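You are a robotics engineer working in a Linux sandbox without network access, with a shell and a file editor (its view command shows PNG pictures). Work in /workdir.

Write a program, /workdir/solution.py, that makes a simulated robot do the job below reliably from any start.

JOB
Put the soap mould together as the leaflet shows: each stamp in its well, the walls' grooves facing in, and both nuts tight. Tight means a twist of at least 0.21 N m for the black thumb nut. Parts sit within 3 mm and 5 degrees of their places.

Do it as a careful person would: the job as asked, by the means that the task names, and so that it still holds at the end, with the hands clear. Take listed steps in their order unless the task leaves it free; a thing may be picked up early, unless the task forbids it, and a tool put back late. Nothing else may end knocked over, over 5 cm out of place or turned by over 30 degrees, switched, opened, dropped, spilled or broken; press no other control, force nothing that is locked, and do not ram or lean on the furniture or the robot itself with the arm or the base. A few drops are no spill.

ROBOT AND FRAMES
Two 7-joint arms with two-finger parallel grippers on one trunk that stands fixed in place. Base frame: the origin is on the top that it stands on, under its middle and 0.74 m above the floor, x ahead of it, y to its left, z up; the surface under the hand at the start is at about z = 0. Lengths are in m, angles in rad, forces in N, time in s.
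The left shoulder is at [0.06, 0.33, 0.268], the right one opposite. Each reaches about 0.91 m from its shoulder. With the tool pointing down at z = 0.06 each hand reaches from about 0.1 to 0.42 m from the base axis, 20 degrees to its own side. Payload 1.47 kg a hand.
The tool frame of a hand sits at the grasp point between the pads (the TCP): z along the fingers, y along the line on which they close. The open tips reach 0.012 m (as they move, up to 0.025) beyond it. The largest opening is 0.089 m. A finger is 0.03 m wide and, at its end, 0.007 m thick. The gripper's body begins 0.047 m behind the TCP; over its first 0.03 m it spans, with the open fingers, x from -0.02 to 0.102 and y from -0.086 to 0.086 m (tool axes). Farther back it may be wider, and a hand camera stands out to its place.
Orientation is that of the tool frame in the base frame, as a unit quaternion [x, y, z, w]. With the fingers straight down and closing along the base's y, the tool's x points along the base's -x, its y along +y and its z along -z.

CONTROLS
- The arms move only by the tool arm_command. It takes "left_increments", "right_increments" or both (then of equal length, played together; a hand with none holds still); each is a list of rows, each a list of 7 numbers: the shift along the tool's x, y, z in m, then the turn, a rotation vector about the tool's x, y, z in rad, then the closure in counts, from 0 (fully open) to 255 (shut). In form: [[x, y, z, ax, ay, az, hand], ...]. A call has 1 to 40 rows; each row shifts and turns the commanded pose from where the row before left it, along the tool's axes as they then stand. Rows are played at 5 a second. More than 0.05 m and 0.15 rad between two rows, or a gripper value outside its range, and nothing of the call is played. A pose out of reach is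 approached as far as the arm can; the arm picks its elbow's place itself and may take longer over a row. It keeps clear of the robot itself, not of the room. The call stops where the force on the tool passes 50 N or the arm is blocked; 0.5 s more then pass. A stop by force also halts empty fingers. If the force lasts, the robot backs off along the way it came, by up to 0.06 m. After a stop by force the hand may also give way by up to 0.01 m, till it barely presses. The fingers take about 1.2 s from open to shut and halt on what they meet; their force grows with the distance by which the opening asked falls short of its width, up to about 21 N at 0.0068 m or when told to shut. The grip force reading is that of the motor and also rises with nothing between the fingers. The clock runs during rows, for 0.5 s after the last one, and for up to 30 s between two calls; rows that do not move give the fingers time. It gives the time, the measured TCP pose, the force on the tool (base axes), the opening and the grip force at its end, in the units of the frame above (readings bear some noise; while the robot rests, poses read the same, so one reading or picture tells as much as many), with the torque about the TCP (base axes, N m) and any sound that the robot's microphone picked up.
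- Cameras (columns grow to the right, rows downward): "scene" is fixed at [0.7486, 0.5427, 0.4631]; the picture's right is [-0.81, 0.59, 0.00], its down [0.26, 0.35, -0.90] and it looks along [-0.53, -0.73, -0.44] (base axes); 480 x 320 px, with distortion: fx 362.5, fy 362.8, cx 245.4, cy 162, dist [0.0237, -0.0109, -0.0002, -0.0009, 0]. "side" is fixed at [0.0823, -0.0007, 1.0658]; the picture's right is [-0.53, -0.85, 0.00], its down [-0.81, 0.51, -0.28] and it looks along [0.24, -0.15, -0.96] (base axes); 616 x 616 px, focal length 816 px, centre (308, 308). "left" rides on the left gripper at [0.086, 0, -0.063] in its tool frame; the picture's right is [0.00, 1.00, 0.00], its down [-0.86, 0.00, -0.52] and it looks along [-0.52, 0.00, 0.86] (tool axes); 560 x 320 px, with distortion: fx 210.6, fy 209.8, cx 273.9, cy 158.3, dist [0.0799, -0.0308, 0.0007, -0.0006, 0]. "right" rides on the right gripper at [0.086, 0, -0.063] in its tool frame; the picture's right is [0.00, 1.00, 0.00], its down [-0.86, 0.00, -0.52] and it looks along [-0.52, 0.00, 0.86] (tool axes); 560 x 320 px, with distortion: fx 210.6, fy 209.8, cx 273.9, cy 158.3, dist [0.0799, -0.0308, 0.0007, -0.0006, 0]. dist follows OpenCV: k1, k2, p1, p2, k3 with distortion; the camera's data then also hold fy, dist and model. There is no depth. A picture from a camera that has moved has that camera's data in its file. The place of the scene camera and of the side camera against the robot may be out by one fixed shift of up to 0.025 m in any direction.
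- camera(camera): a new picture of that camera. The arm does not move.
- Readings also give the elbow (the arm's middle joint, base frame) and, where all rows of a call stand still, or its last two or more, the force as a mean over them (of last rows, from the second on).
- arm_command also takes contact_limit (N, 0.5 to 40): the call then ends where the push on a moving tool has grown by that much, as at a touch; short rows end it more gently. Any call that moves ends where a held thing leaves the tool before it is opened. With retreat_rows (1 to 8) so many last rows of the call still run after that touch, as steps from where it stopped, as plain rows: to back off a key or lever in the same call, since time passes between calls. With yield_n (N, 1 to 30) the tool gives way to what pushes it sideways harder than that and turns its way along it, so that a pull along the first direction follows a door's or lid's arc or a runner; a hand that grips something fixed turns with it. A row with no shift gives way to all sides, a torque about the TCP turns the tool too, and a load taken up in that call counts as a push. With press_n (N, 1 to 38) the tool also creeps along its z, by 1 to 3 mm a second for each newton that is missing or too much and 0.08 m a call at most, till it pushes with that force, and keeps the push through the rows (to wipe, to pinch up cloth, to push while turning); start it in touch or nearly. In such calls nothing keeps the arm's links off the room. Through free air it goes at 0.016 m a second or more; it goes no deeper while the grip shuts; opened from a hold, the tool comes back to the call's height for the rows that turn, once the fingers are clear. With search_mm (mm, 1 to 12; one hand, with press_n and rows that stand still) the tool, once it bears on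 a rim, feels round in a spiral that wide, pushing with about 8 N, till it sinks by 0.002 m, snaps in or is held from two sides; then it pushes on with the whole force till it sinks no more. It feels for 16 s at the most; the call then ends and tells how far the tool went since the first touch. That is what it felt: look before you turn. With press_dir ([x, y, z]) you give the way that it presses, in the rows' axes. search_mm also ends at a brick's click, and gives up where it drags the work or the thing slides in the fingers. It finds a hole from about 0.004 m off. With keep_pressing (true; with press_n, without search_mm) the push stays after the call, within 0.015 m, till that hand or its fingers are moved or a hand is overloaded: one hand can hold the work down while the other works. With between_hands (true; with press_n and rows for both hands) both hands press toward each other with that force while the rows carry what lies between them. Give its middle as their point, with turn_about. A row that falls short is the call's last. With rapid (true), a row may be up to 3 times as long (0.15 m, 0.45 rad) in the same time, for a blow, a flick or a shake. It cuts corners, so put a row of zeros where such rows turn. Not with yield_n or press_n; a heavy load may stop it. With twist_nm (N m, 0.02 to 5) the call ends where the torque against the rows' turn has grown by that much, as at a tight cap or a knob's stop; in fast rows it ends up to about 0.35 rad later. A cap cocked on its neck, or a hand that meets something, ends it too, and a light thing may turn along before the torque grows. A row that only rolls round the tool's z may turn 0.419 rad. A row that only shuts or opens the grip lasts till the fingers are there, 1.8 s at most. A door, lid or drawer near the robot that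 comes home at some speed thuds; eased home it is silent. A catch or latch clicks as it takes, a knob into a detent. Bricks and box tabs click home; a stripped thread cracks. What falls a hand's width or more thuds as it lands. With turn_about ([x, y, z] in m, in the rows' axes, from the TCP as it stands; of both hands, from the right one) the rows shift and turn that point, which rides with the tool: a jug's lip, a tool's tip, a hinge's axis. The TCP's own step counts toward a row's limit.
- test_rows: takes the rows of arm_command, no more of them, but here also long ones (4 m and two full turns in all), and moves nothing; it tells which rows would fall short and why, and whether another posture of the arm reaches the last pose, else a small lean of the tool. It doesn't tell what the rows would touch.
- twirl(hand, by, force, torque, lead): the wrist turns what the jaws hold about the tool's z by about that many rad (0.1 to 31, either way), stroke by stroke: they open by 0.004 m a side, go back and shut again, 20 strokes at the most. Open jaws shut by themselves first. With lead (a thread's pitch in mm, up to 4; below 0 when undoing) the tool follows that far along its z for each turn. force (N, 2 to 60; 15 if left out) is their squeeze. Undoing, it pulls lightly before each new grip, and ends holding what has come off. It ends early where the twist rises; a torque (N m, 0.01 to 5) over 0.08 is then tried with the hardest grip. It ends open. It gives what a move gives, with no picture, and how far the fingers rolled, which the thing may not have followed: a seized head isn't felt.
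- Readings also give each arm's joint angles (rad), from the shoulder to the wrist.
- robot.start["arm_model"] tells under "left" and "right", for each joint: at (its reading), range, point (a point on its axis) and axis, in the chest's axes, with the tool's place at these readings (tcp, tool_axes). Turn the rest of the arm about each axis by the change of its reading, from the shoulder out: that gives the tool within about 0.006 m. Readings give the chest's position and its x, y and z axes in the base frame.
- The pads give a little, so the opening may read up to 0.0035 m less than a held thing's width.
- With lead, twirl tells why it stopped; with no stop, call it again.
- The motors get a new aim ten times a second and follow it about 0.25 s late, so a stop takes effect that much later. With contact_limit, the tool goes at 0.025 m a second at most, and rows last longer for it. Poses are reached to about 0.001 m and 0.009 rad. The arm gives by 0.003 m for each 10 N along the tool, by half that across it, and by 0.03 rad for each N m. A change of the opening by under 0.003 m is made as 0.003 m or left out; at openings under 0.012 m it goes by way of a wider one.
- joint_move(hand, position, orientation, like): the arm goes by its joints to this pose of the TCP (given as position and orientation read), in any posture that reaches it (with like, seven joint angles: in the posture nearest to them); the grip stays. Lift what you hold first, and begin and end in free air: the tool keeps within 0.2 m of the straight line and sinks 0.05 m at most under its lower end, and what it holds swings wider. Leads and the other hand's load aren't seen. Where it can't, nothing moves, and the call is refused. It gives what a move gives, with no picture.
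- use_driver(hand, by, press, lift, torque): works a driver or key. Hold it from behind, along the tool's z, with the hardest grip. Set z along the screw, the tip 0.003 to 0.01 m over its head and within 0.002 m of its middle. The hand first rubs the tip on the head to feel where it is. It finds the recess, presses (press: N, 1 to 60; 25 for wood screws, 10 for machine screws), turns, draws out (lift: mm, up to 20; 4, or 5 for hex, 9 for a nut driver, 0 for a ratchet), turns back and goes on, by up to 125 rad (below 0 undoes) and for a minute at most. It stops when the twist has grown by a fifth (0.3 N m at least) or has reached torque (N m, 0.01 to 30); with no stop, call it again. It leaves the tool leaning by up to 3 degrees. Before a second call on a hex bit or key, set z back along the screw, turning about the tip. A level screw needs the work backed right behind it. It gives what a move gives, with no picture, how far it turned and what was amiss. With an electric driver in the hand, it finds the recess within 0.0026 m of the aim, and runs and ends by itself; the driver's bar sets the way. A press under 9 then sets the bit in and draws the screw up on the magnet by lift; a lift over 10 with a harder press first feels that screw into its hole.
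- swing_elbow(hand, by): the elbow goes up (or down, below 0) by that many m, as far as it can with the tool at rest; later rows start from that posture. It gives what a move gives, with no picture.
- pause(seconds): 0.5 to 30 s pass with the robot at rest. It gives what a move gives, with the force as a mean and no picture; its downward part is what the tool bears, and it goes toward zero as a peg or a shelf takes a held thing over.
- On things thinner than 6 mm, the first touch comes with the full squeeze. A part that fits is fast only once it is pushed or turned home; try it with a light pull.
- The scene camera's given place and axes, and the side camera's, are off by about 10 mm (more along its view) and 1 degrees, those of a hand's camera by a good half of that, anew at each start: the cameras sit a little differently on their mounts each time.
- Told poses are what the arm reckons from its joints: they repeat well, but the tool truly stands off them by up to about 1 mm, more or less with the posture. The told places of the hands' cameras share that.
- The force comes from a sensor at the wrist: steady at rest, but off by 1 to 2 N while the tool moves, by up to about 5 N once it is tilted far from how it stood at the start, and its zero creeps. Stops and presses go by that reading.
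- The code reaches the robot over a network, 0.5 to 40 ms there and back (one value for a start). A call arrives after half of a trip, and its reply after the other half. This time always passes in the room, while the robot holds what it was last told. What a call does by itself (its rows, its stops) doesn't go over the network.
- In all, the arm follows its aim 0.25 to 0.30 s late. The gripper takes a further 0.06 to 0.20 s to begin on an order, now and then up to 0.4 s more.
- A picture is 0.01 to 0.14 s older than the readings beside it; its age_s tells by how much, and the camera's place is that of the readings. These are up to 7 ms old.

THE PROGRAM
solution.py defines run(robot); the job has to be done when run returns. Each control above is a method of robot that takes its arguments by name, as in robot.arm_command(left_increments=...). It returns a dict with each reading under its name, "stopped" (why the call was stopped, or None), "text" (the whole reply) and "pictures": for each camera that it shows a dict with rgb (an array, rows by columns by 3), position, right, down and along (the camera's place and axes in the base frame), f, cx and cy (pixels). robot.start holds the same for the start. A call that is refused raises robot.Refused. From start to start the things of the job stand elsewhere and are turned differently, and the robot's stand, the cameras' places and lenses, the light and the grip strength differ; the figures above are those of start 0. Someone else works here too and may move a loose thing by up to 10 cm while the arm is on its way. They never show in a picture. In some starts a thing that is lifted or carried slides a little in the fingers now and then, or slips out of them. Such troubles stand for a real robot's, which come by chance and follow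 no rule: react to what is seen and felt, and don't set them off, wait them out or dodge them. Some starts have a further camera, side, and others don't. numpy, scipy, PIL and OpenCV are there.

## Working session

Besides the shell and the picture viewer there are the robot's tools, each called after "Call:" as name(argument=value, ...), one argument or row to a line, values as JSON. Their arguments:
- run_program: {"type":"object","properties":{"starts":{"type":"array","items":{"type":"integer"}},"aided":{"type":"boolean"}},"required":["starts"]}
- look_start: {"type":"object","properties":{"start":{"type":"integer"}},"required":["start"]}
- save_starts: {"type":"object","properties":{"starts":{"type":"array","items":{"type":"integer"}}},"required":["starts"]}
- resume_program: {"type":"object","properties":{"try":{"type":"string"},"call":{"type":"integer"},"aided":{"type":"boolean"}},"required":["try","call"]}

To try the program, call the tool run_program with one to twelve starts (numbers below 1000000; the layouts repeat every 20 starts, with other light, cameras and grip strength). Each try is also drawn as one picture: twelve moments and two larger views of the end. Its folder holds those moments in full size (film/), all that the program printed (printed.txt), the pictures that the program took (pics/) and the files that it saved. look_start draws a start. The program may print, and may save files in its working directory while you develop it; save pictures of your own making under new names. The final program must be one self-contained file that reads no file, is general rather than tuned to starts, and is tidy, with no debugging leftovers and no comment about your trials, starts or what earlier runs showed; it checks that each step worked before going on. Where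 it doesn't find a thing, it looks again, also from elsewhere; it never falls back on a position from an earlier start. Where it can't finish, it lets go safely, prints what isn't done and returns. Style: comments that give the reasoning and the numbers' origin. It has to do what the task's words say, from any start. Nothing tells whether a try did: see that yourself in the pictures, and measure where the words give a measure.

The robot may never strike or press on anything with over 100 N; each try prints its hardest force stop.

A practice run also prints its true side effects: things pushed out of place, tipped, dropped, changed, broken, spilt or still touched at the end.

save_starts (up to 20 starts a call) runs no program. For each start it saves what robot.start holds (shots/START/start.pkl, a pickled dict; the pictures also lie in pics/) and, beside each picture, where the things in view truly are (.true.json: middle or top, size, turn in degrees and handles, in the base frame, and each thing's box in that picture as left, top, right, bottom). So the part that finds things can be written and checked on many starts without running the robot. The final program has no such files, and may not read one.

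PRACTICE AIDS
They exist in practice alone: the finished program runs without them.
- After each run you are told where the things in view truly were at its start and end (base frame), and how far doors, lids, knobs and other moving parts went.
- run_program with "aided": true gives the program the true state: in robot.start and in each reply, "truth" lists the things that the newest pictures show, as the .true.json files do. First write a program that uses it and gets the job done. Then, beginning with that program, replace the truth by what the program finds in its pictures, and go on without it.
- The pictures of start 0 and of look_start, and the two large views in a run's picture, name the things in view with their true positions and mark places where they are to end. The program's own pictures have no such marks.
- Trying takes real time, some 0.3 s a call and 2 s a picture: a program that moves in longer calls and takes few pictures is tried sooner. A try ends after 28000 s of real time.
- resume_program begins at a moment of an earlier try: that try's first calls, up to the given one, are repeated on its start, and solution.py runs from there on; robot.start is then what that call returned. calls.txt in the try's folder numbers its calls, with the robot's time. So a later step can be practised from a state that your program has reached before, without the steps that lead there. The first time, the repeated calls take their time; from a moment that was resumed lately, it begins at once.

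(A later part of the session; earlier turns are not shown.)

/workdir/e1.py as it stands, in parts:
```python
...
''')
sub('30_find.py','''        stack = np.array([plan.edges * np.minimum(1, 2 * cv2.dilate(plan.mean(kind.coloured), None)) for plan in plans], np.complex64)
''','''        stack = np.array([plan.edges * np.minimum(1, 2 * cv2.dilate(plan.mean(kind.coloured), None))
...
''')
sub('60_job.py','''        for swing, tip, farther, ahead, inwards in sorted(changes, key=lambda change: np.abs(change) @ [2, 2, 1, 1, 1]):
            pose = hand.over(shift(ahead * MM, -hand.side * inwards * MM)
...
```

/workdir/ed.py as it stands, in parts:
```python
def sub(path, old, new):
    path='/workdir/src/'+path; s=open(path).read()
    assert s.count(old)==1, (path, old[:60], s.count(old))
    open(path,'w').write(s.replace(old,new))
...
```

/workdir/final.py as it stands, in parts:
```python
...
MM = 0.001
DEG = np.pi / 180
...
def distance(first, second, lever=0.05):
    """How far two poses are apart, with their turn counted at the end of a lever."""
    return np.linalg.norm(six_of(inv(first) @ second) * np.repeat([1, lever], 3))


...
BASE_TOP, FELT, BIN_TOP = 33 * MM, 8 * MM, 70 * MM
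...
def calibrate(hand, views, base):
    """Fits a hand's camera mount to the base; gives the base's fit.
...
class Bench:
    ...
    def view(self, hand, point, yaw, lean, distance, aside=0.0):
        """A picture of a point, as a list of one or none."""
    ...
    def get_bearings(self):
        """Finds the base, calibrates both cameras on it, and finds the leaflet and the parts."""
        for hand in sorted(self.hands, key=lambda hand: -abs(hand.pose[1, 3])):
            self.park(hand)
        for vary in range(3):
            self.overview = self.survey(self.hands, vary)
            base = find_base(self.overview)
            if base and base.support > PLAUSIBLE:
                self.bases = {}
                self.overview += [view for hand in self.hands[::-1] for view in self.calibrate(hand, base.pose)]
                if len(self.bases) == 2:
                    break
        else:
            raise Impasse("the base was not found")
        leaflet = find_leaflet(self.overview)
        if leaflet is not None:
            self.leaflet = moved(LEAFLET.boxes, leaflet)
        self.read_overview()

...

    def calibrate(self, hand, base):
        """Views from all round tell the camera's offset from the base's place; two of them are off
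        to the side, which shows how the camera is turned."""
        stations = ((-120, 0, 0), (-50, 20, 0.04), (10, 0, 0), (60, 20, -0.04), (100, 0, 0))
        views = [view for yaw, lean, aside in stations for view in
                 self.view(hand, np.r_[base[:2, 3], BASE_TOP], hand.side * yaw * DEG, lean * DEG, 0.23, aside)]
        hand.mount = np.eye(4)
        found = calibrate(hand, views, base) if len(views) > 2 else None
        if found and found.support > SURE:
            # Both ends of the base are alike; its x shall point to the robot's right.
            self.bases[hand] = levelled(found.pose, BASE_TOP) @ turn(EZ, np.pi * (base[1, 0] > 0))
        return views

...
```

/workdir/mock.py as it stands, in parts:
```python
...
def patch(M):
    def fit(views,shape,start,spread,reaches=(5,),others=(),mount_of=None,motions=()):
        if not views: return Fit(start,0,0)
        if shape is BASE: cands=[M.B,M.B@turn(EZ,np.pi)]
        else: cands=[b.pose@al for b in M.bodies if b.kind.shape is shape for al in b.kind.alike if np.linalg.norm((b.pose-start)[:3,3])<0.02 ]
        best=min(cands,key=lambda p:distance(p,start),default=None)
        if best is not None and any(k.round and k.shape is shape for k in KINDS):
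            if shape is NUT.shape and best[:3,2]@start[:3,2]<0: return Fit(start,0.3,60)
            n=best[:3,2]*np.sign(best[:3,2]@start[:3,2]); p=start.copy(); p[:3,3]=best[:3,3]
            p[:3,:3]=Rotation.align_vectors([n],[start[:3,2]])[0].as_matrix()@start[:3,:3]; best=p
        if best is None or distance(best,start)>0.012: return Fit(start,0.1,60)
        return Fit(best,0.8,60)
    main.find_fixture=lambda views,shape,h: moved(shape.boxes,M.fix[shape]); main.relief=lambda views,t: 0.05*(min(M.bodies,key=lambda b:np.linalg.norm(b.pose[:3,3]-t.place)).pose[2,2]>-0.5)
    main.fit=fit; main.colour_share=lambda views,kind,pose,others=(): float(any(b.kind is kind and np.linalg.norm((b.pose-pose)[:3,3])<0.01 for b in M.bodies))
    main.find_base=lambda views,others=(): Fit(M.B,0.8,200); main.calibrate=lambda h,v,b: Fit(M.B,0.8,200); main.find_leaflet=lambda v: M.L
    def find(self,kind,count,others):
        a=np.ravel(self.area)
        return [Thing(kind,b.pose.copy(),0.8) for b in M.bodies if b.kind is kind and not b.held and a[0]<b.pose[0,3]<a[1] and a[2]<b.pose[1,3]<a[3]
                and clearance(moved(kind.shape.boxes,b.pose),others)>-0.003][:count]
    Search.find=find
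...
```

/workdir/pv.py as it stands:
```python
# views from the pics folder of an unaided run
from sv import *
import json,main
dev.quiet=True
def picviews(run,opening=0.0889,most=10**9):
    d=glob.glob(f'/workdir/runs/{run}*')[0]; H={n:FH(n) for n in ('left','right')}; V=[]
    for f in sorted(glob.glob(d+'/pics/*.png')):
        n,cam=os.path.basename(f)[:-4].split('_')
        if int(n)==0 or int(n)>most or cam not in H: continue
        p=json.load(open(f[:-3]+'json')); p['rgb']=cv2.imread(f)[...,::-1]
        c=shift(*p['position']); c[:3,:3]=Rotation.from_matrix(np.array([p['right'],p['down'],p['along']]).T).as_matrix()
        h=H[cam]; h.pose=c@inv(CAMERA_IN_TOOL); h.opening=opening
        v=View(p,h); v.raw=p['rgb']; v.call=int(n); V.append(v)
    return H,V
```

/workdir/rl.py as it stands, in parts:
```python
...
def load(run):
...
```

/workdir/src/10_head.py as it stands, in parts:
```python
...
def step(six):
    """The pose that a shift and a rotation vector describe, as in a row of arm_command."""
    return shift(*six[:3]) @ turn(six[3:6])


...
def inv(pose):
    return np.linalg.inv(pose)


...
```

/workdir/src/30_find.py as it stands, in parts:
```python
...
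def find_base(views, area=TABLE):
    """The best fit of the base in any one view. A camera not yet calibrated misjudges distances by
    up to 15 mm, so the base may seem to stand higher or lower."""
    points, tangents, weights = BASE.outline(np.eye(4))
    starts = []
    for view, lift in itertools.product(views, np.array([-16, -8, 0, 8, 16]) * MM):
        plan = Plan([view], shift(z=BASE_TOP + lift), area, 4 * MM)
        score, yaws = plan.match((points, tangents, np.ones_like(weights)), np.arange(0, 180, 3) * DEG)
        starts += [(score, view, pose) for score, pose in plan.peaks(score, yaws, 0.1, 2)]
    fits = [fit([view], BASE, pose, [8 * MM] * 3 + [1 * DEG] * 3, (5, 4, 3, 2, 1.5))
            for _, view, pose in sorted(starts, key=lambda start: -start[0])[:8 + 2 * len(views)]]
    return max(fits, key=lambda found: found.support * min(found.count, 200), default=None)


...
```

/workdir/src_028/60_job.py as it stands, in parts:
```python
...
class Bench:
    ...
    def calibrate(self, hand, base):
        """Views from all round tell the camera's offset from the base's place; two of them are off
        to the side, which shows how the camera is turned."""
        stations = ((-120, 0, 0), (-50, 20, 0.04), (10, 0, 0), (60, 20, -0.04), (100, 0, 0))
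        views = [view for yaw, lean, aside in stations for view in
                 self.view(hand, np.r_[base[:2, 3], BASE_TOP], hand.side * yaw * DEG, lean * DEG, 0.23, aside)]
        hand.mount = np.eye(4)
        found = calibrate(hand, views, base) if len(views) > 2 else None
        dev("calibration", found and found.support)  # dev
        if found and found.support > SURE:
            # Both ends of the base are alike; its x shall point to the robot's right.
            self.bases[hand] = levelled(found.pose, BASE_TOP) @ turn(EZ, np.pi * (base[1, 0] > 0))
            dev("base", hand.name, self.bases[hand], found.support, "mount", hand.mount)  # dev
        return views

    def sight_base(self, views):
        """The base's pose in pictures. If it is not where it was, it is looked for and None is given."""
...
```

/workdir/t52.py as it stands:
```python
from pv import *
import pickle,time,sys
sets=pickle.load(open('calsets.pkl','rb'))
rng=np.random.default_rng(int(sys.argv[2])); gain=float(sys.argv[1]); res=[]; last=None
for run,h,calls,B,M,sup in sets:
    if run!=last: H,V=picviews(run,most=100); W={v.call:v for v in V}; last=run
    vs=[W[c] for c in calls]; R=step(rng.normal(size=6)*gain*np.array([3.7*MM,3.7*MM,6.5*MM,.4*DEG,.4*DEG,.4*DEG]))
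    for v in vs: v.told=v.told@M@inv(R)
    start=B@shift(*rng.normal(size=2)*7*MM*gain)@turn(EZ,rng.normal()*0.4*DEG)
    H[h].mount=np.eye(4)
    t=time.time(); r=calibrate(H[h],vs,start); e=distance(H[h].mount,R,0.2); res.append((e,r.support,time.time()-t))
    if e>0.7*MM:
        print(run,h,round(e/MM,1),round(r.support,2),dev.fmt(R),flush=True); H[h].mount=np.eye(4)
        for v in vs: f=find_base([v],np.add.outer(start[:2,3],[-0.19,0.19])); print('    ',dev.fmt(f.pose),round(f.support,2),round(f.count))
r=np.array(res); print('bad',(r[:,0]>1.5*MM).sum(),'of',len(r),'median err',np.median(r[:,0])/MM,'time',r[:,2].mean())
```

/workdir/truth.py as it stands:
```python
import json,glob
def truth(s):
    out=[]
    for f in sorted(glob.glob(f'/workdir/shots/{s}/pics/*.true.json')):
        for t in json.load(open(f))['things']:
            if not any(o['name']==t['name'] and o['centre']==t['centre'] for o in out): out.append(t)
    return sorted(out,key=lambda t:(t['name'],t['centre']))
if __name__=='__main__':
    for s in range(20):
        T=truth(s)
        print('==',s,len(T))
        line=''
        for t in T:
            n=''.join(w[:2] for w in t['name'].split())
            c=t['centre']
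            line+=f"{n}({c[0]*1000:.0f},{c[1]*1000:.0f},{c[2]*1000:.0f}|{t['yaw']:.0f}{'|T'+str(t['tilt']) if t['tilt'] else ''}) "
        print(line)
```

```bash
cd /workdir && python - <<'E'
from ed import *
sub('60_job.py','''                self.overview += [view for hand in self.hands[::-1] for view in self.calibrate(hand, base.pose)]
                if len(self.bases) == 2:
                    break''','''                self.overview += [view for hand in self.hands[::-1] for view in self.calibrate(hand, base.pose, vary)]
                # If the hands disagree, the base was moved between their looks.
                if len(self.bases) == 2 and distance(*self.bases.values()) < 8 * MM:
                    break''')
sub('60_job.py','''    def calibrate(self, hand, base):''','''    def calibrate(self, hand, base, vary):''')
sub('60_job.py','''        views = [view for yaw, lean, aside in stations for view in
                 self.view(hand, np.r_[base[:2, 3], BASE_TOP], hand.side * yaw * DEG, lean * DEG, 0.23, aside)]
''','''        views = [view for yaw, lean, aside in stations for view in self.view(
            hand, np.r_[base[:2, 3], BASE_TOP], hand.side * (yaw + 10 * vary) * DEG, lean * DEG, 0.23, aside)]
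''')
sub('60_job.py','''            dev("base", hand.name, self.bases[hand], found.support, "mount", hand.mount)  # dev
''','''            dev("base", hand.name, self.bases[hand], found.support, "mount", hand.mount)  # dev
        else:
            hand.mount = np.eye(4)      # a wrong mount would spoil the next search as well
''')
E
sh build.sh; awk 'length>120' final.py
sed -i 's/^    for v in vs: v.told=v.told@M@inv(R)/    for v in vs:\n        v.told=v.told@M@inv(R)\n        if len(sys.argv)>3: v.rgb=np.float32(cv2.GaussianBlur(v.rgb,(0,0),float(sys.argv[3]))*0.6+cv2.GaussianBlur(rng.normal(size=v.rgb.shape)*3,(0,0),0.6))/' t52.py
export OMP_NUM_THREADS=1 OPENBLAS_NUM_THREADS=1; time python t52.py 2.0 2;  time python t52.py 1.2 3 0.8
```

```text
021_start127 left 28.7 0.18 <-3.4 4.8 -29.7|r0.1 p-0.6 y-1.0>
     <321.8 -106.5 12.8|r-0.1 p0.6 y11.5> 0.36 437
     <323.6 -122.8 13.3|r0.5 p-0.5 y10.4> 0.4 507
     <322.4 -124.1 16.0|r-0.3 p-1.7 y10.3> 0.39 393
     <333.5 -183.9 15.4|r0.4 p-1.0 y-0.3> 0.32 460
     <327.4 -115.3 17.3|r3.0 p-0.7 y11.0> 0.37 449
023_start149 right 24.4 0.23 <-1.5 10.7 -22.1|r-0.4 p-0.8 y-1.2>
     <356.3 -7.1 12.4|r-1.1 p-0.1 y88.7> 0.47 403
     <370.8 55.1 14.3|r-0.7 p0.3 y89.0> 0.47 381
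     <361.3 -14.0 14.5|r-1.2 p0.2 y87.4> 0.42 429
     <358.4 -15.8 14.1|r0.5 p0.5 y88.9> 0.55 473
     <353.4 -11.4 14.4|r0.5 p-1.0 y88.9> 0.47 400
028_start216 left 38.1 0.26 <-7.0 9.6 38.9|r-0.3 p1.1 y0.3>
     <295.8 31.1 23.7|r0.1 p-1.4 y-0.3> 0.38 391
     <258.4 -115.6 15.8|r-0.0 p-0.1 y0.3> 0.36 520
     <302.9 -87.8 53.1|r-0.5 p0.9 y0.5> 0.38 398
     <265.6 -69.8 25.0|r1.2 p-0.3 y0.4> 0.38 516
     <251.4 -66.6 16.6|r1.1 p2.1 y-0.0> 0.39 502
bad 3 of 96 median err 0.04763903115870389 time 1.8982203875978787
bad 0 of 96 median err 0.17010999920975728 time 1.77019980798165
real	3m21.273s
user	3m19.401s
sys	0m0.416s

real	3m9.260s
user	3m7.835s
sys	0m0.421s
```

```bash
cd /workdir && python - <<'E'
from ed import *
sub('30_find.py','''    """The best fit of the base in any one view. A camera not yet calibrated misjudges distances by
    up to 15 mm, so the base may seem to stand higher or lower."""''','''    """The best fit of the base in any one view. A camera not yet calibrated is off by some 7 mm along
    its view, so the base may seem to stand higher or lower; over three times that is allowed for."""''')
sub('30_find.py','np.array([-16, -8, 0, 8, 16]) * MM','np.arange(-24, 25, 8) * MM')
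E
sh build.sh
cat > t53.py <<'E'
from pv import *
import pickle,time,sys
sets=pickle.load(open('calsets.pkl','rb')); rng=np.random.default_rng(1)
runs={}
for run,h,calls,B,M,sup in sets: runs.setdefault(run,{})[h]=(B,M)
for run,d in list(runs.items())[::2]:
    H,V=picviews(run,most=60); V=V[:14]
    for h,(B,M) in d.items():
        R=step(rng.normal(size=6)*1.5*np.array([3.7*MM,3.7*MM,6.5*MM,.4*DEG,.4*DEG,.4*DEG]))
        for v in V:
            if v.hand.name==h: v.told=v.told@M@inv(R)
    t=time.time(); f=find_base(V); print(run,dev.fmt(inv(B)@f.pose),round(f.support,2),round(f.count),round(time.time()-t),flush=True)
E
export OMP_NUM_THREADS=1 OPENBLAS_NUM_THREADS=1; time python t53.py
```

```text
020_start102 <10.2 5.8 0.7|r-0.4 p0.5 y-179.8> 0.84 439 8
020_start104 <4.2 2.1 -4.9|r-0.0 p0.5 y180.0> 0.84 369 7
020_start106 <16.6 -10.6 1.8|r-0.4 p0.2 y-179.9> 0.81 248 7
020_start108 <0.4 -5.2 0.0|r0.2 p0.0 y179.7> 0.85 446 8
020_start111 <-8.2 -6.4 0.6|r0.5 p-0.4 y179.5> 0.77 415 7
020_start116 <4.5 -4.1 -19.6|r0.4 p0.1 y179.5> 0.8 348 8
021_start121 <0.2 -3.1 5.6|r0.5 p-0.7 y178.7> 0.84 266 8
021_start129 <-4.8 -3.9 -2.5|r-0.0 p-0.1 y178.4> 0.89 262 10
021_start133 <0.6 -3.2 14.0|r0.5 p0.1 y179.1> 0.86 250 11
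022_start140 <-2.5 5.9 -6.4|r-0.1 p0.0 y-179.2> 0.86 246 11
023_start141 <-14.6 21.9 -19.9|r-1.1 p0.1 y178.9> 0.87 270 11
023_start143 <0.8 -10.9 -8.3|r0.9 p0.0 y179.9> 0.83 457 12
023_start145 <-4.9 -0.6 -9.8|r-0.3 p-0.2 y-179.1> 0.83 289 9
023_start149 <-3.0 3.1 0.7|r0.4 p-1.4 y179.7> 0.85 260 9
023_start157 <5.2 -2.4 -1.1|r0.0 p0.3 y-179.4> 0.84 204 9
024_start166 <4.8 -2.7 -15.6|r0.5 p0.1 y-179.3> 0.88 241 10
024_start172 <-1.1 -2.8 20.8|r1.3 p0.2 y-179.6> 0.79 333 9
024_start174 <9.3 6.1 -14.4|r-0.4 p1.1 y-179.9> 0.82 269 9
024_start176 <-0.6 5.5 -5.3|r-1.1 p-0.1 y-179.8> 0.75 365 10
028_start203 <-0.4 -1.8 -13.3|r0.5 p0.6 y179.3> 0.81 454 10
028_start207 <10.5 -5.2 -2.9|r-1.2 p-0.7 y-0.8> 0.85 242 9
028_start211 <8.1 3.7 -1.9|r0.4 p-0.9 y-0.8> 0.8 257 9
028_start213 <-2.4 -6.4 1.8|r-0.1 p-0.5 y179.1> 0.83 459 9
028_start215 <-3.2 -2.4 -10.1|r0.5 p-0.2 y179.6> 0.85 332 10
028_start218 <-5.5 -7.0 -11.9|r0.5 p-1.1 y179.3> 0.81 339 9
real	3m52.932s
user	3m50.241s
sys	0m0.129s
```

```bash
cd /workdir && export OMP_NUM_THREADS=1 OPENBLAS_NUM_THREADS=1; time python t52.py 2.0 2
```

```text
bad 0 of 96 median err 0.04587383356542092 time 1.9277144894003868
real	3m18.397s
user	3m16.775s
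sys	0m0.401s
```

```bash
cd /workdir && cat > endpics.py <<'E'
import glob,sys,cv2,numpy as np,os
ims=[]
for d in sorted(glob.glob(f'runs/{sys.argv[1]}_start*')):
    if len(sys.argv)>2 and d.split('start')[1] not in sys.argv[2:]: continue
    fs=sorted(glob.glob(d+'/pics/*.png'),key=lambda f:int(os.path.basename(f).split('_')[0]))
    for f in fs[-2:-1]:
        im=cv2.imread(f); im=(255*(im/255.)**0.75).astype(np.uint8); cv2.putText(im,d.split('start')[1],(5,20),0,0.7,(0,255,255),2); ims.append(im)
while len(ims)%3: ims.append(np.zeros_like(ims[0]))
cv2.imwrite('v/a.png',np.vstack([np.hstack(ims[i:i+3]) for i in range(0,len(ims),3)]))
E
python endpics.py 028; ls runs/028_start207/film
```

```text
00_0s.png
01_48s.png
02_86s.png
03_183s.png
04_286s.png
05_392s.png
06_607s.png
07_794s.png
08_993s.png
09_1273s.png
10_1490s.png
11_1839s.png
```

View /workdir/v/a.png

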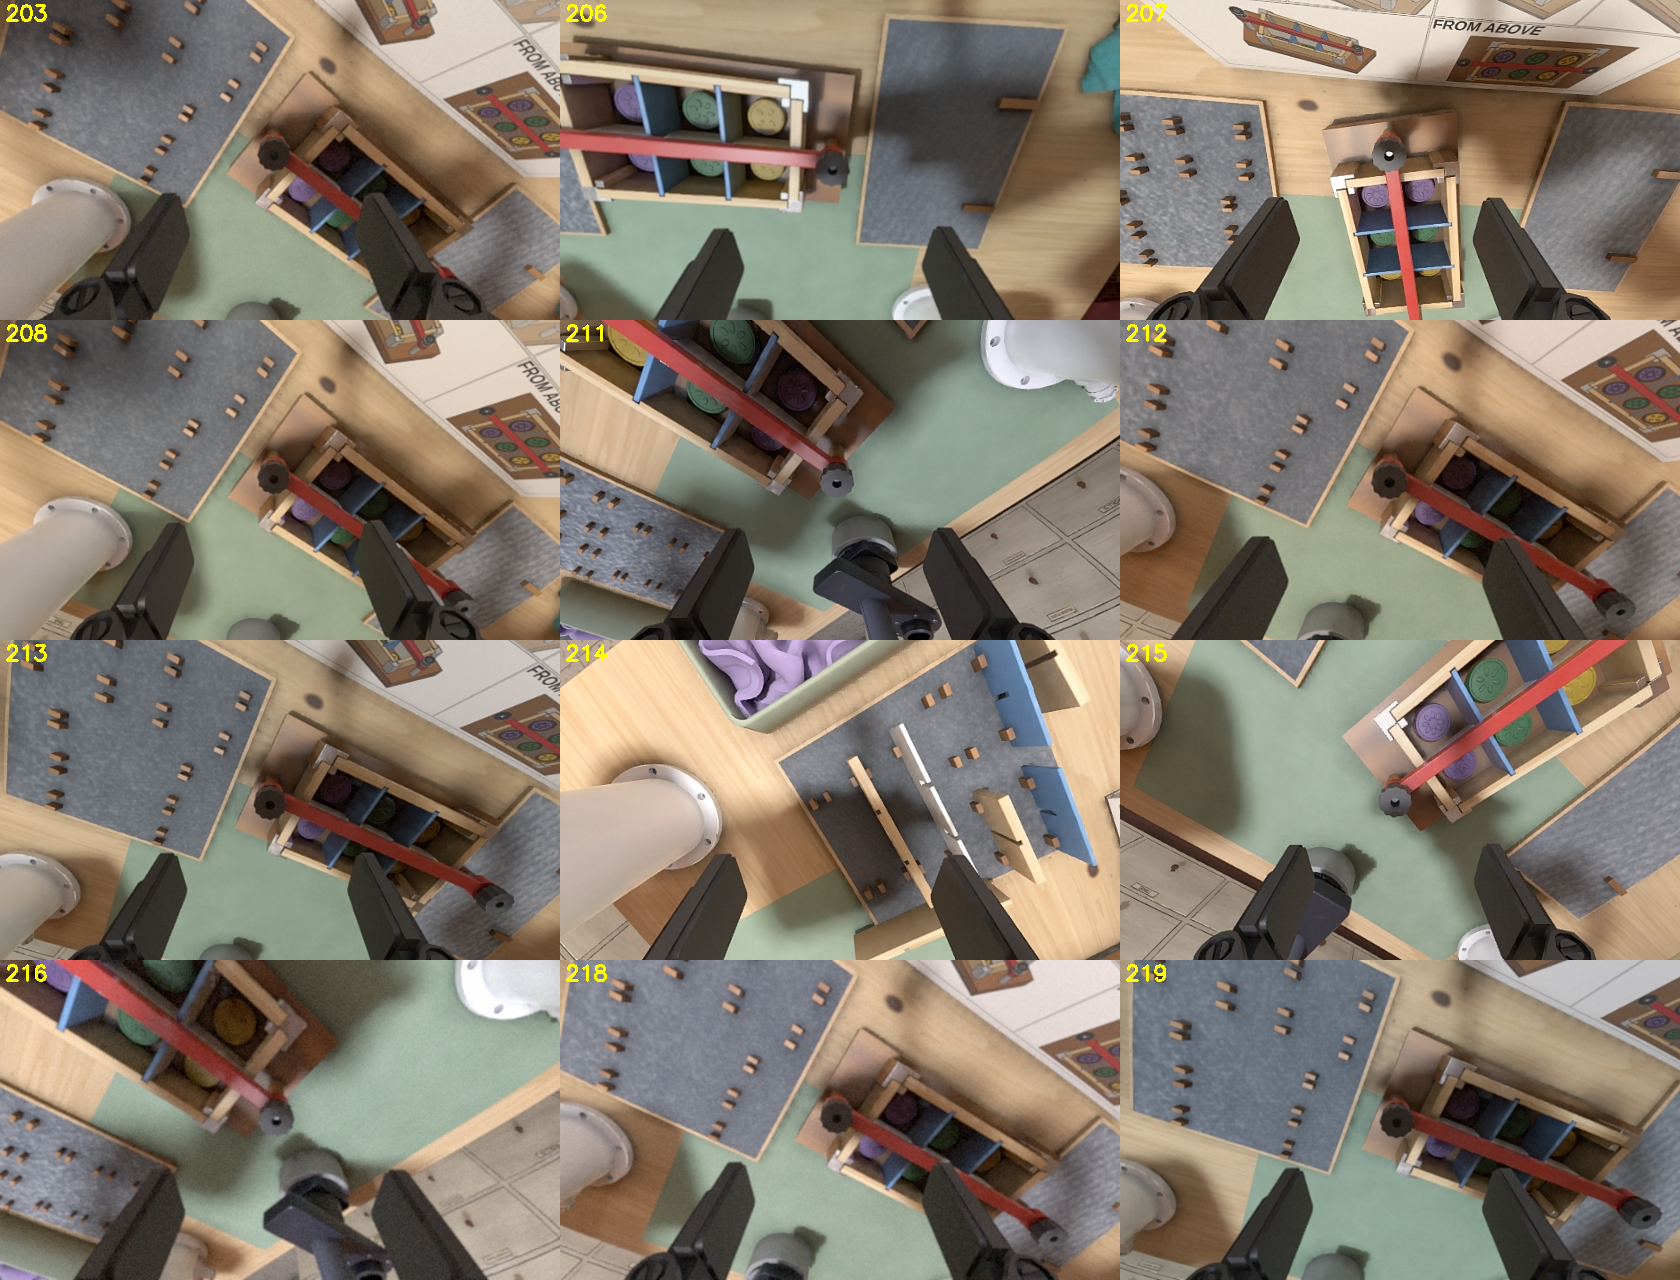

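```bash
cd /workdir; python - <<'E'
from truth import truth
for n in range(20):
    b=[t for t in truth(n) if 'base' in t['name']][0]; print(n,b['centre'],b['yaw'])
E
ls shots/7 shots/7/pics; cat shots/7/pics/*scene.true.json | head -c 1500
```

```text
0 [0.367, -0.155, 0.047] -88.0
1 [0.309, -0.107, 0.047] -88.0
2 [0.31, -0.096, 0.047] -9.0
3 [0.314, 0.044, 0.047] -95.0
4 [0.358, -0.106, 0.047] -91.0
5 [0.355, -0.01, 0.047] -90.0
6 [0.37, -0.01, 0.047] -92.0
7 [0.323, -0.114, 0.047] 12.0
8 [0.316, 0.043, 0.047] -92.0
9 [0.355, -0.01, 0.047] -90.0
10 [0.257, 0.015, 0.047] -24.0
11 [0.274, -0.112, 0.047] 179.0
12 [0.305, -0.06, 0.047] -90.0
13 [0.37, -0.056, 0.047] -91.0
14 [0.337, -0.185, 0.047] 179.0
15 [0.328, -0.01, 0.047] -13.0
16 [0.281, -0.088, 0.047] -180.0
17 [0.346, -0.139, 0.047] 179.0
18 [0.305, -0.06, 0.047] -90.0
19 [0.355, -0.11, 0.047] -90.0
shots/7:
pics
start.pkl

shots/7/pics:
000_left.json
000_left.png
000_left.true.json
000_right.json
000_right.png
000_right.true.json
000_scene.json
000_scene.png
000_scene.true.json
000_side.json
000_side.png
000_side.true.json
{"time_s": 0.0, "things": [{"name": "soap mould base", "centre": [0.323, -0.114, 0.047], "size": [0.296, 0.152, 0.093], "yaw": 12.0, "tilt": 0, "foot_top_z": [0.0, 0.093], "box": [157, 160, 299, 218]}, {"name": "long wall", "centre": [0.23, 0.195, 0.028], "size": [0.18, 0.01, 0.04], "yaw": 90.0, "tilt": 0, "foot_top_z": [0.008, 0.048], "box": [274, 218, 296, 276]}, {"name": "short wall", "centre": [0.386, 0.259, 0.028], "size": [0.102, 0.01, 0.04], "yaw": 90.0, "tilt": 0, "foot_top_z": [0.008, 0.048], "box": [172, 243, 186, 276]}, {"name": "cross divider", "centre": [0.438, 0.262, 0.028], "size": [0.111, 0.004, 0.04], "yaw": -90.0, "tilt": 0, "foot_top_z": [0.008, 0.048], "box": [132, 242, 150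, 307]}, {"name": "long wall", "centre": [0.282, 0.195, 0.028], "size": [0.18, 0.01, 0.04], "yaw": 90.0, "tilt": 0, "foot_top_z": [0.008, 0.048], "box": [245, 218, 258, 276]}, {"name": "short wall", "centre": [0.333, 0.028, 0.005], "size": [0.102, 0.01, 0.04], "yaw": -159.0, "tilt": 90, "foot_top_z": [0.0, 0.01], "box": [191, 215, 245, 231]}, {"name": "cross divider", "centre": [0.438, 0.128, 0.028], "size": [0.111, 0.004, 0.04], "yaw": -90.0, "tilt": 0, "foot_top_z": [0.008, 0.048], "box": [150, 211, 164, 259]}, {"name": "long divider", "centre": [0.334, 0.195, 0.028], "size": [0.189, 0.004, 0.04], "yaw": -90.0, "tilt": 0, "foot_top_z": [0.008, 0.048], "box": [214, 217, 220, 276]}, {"name": "lavender stamp", "centre": [0.306, -0.393, 0.015], "size": [0.036, 0.036, 0.014], "yaw": -91.0, 
```

Call:
look_start(
  start=211,
)

```text
t: 0.0
left_position: [0.3869, 0.0658, 0.3415]
left_orientation: [-0.001, 1.0, 0.0, 0.001]
left_ft_force: [0.0, 0.0, 0.0]
left_wrist_torque: [0.0, 0.0, 0.0]
left_opening: 0.0888
left_finger_force: 0.1
left_joint angles: [0.698, -0.199, -0.016, 1.929, -0.003, 1.412, -2.457]
left_elbow: [0.0549, 0.335, 0.5662]
right_position: [0.4309, -0.3285, 0.261]
right_orientation: [0.0, 1.0, 0.0, 0.0]
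right_ft_force: [0.0, 0.0, 0.0]
right_wrist_torque: [0.0, 0.0, 0.0]
right_opening: 0.0888
right_finger_force: 0.1
right_joint angles: [1.201, -0.7, -0.948, 2.264, -0.564, 1.372, -2.632]
right_elbow: [0.04, -0.5, 0.5121]
chest position: [0.0, -0.0, 0.268]
chest axes: [[1.0, 0.0004, 0.0], [-0.0004, 1.0, 0.0], [0.0, 0.0, 1.0]]
pictures: runs/029_start211/pics/000_scene.png, runs/029_start211/pics/000_right.png, runs/029_start211/pics/000_left.png, runs/029_start211/pics/000_side.png
```

```bash
cd /workdir && python - <<'E'
import cv2,numpy as np
a=cv2.imread('runs/029_start211/pics/000_side.png'); b=cv2.imread('runs/029_start211/pics/000_left.png'); c=cv2.imread('runs/029_start211/pics/000_right.png'); print(a.shape,b.shape)
E
ls runs/029_start211/pics
```

```text
(616, 616, 3) (320, 560, 3)
000_left.json
000_left.png
000_right.json
000_right.png
000_scene.json
000_scene.png
000_side.json
000_side.png
```

View /workdir/runs/029_start211/pics/000_side.png

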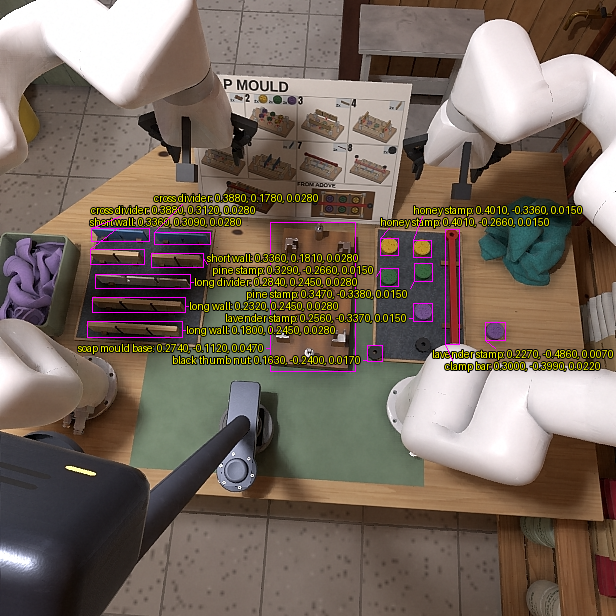

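```bash
cd /workdir && export OMP_NUM_THREADS=1 OPENBLAS_NUM_THREADS=1; sed -i 's/main.find_base=lambda views,others=()/main.find_base=lambda views,area=None/' mock.py; timeout 300 python mock.py 14 | tail -2; cp final.py solution.py && cp final.py final_030.py && cp -r src src_030
```

```text
The mould is together and both nuts are tight.
14 calls 781 bad [] 18 s
```

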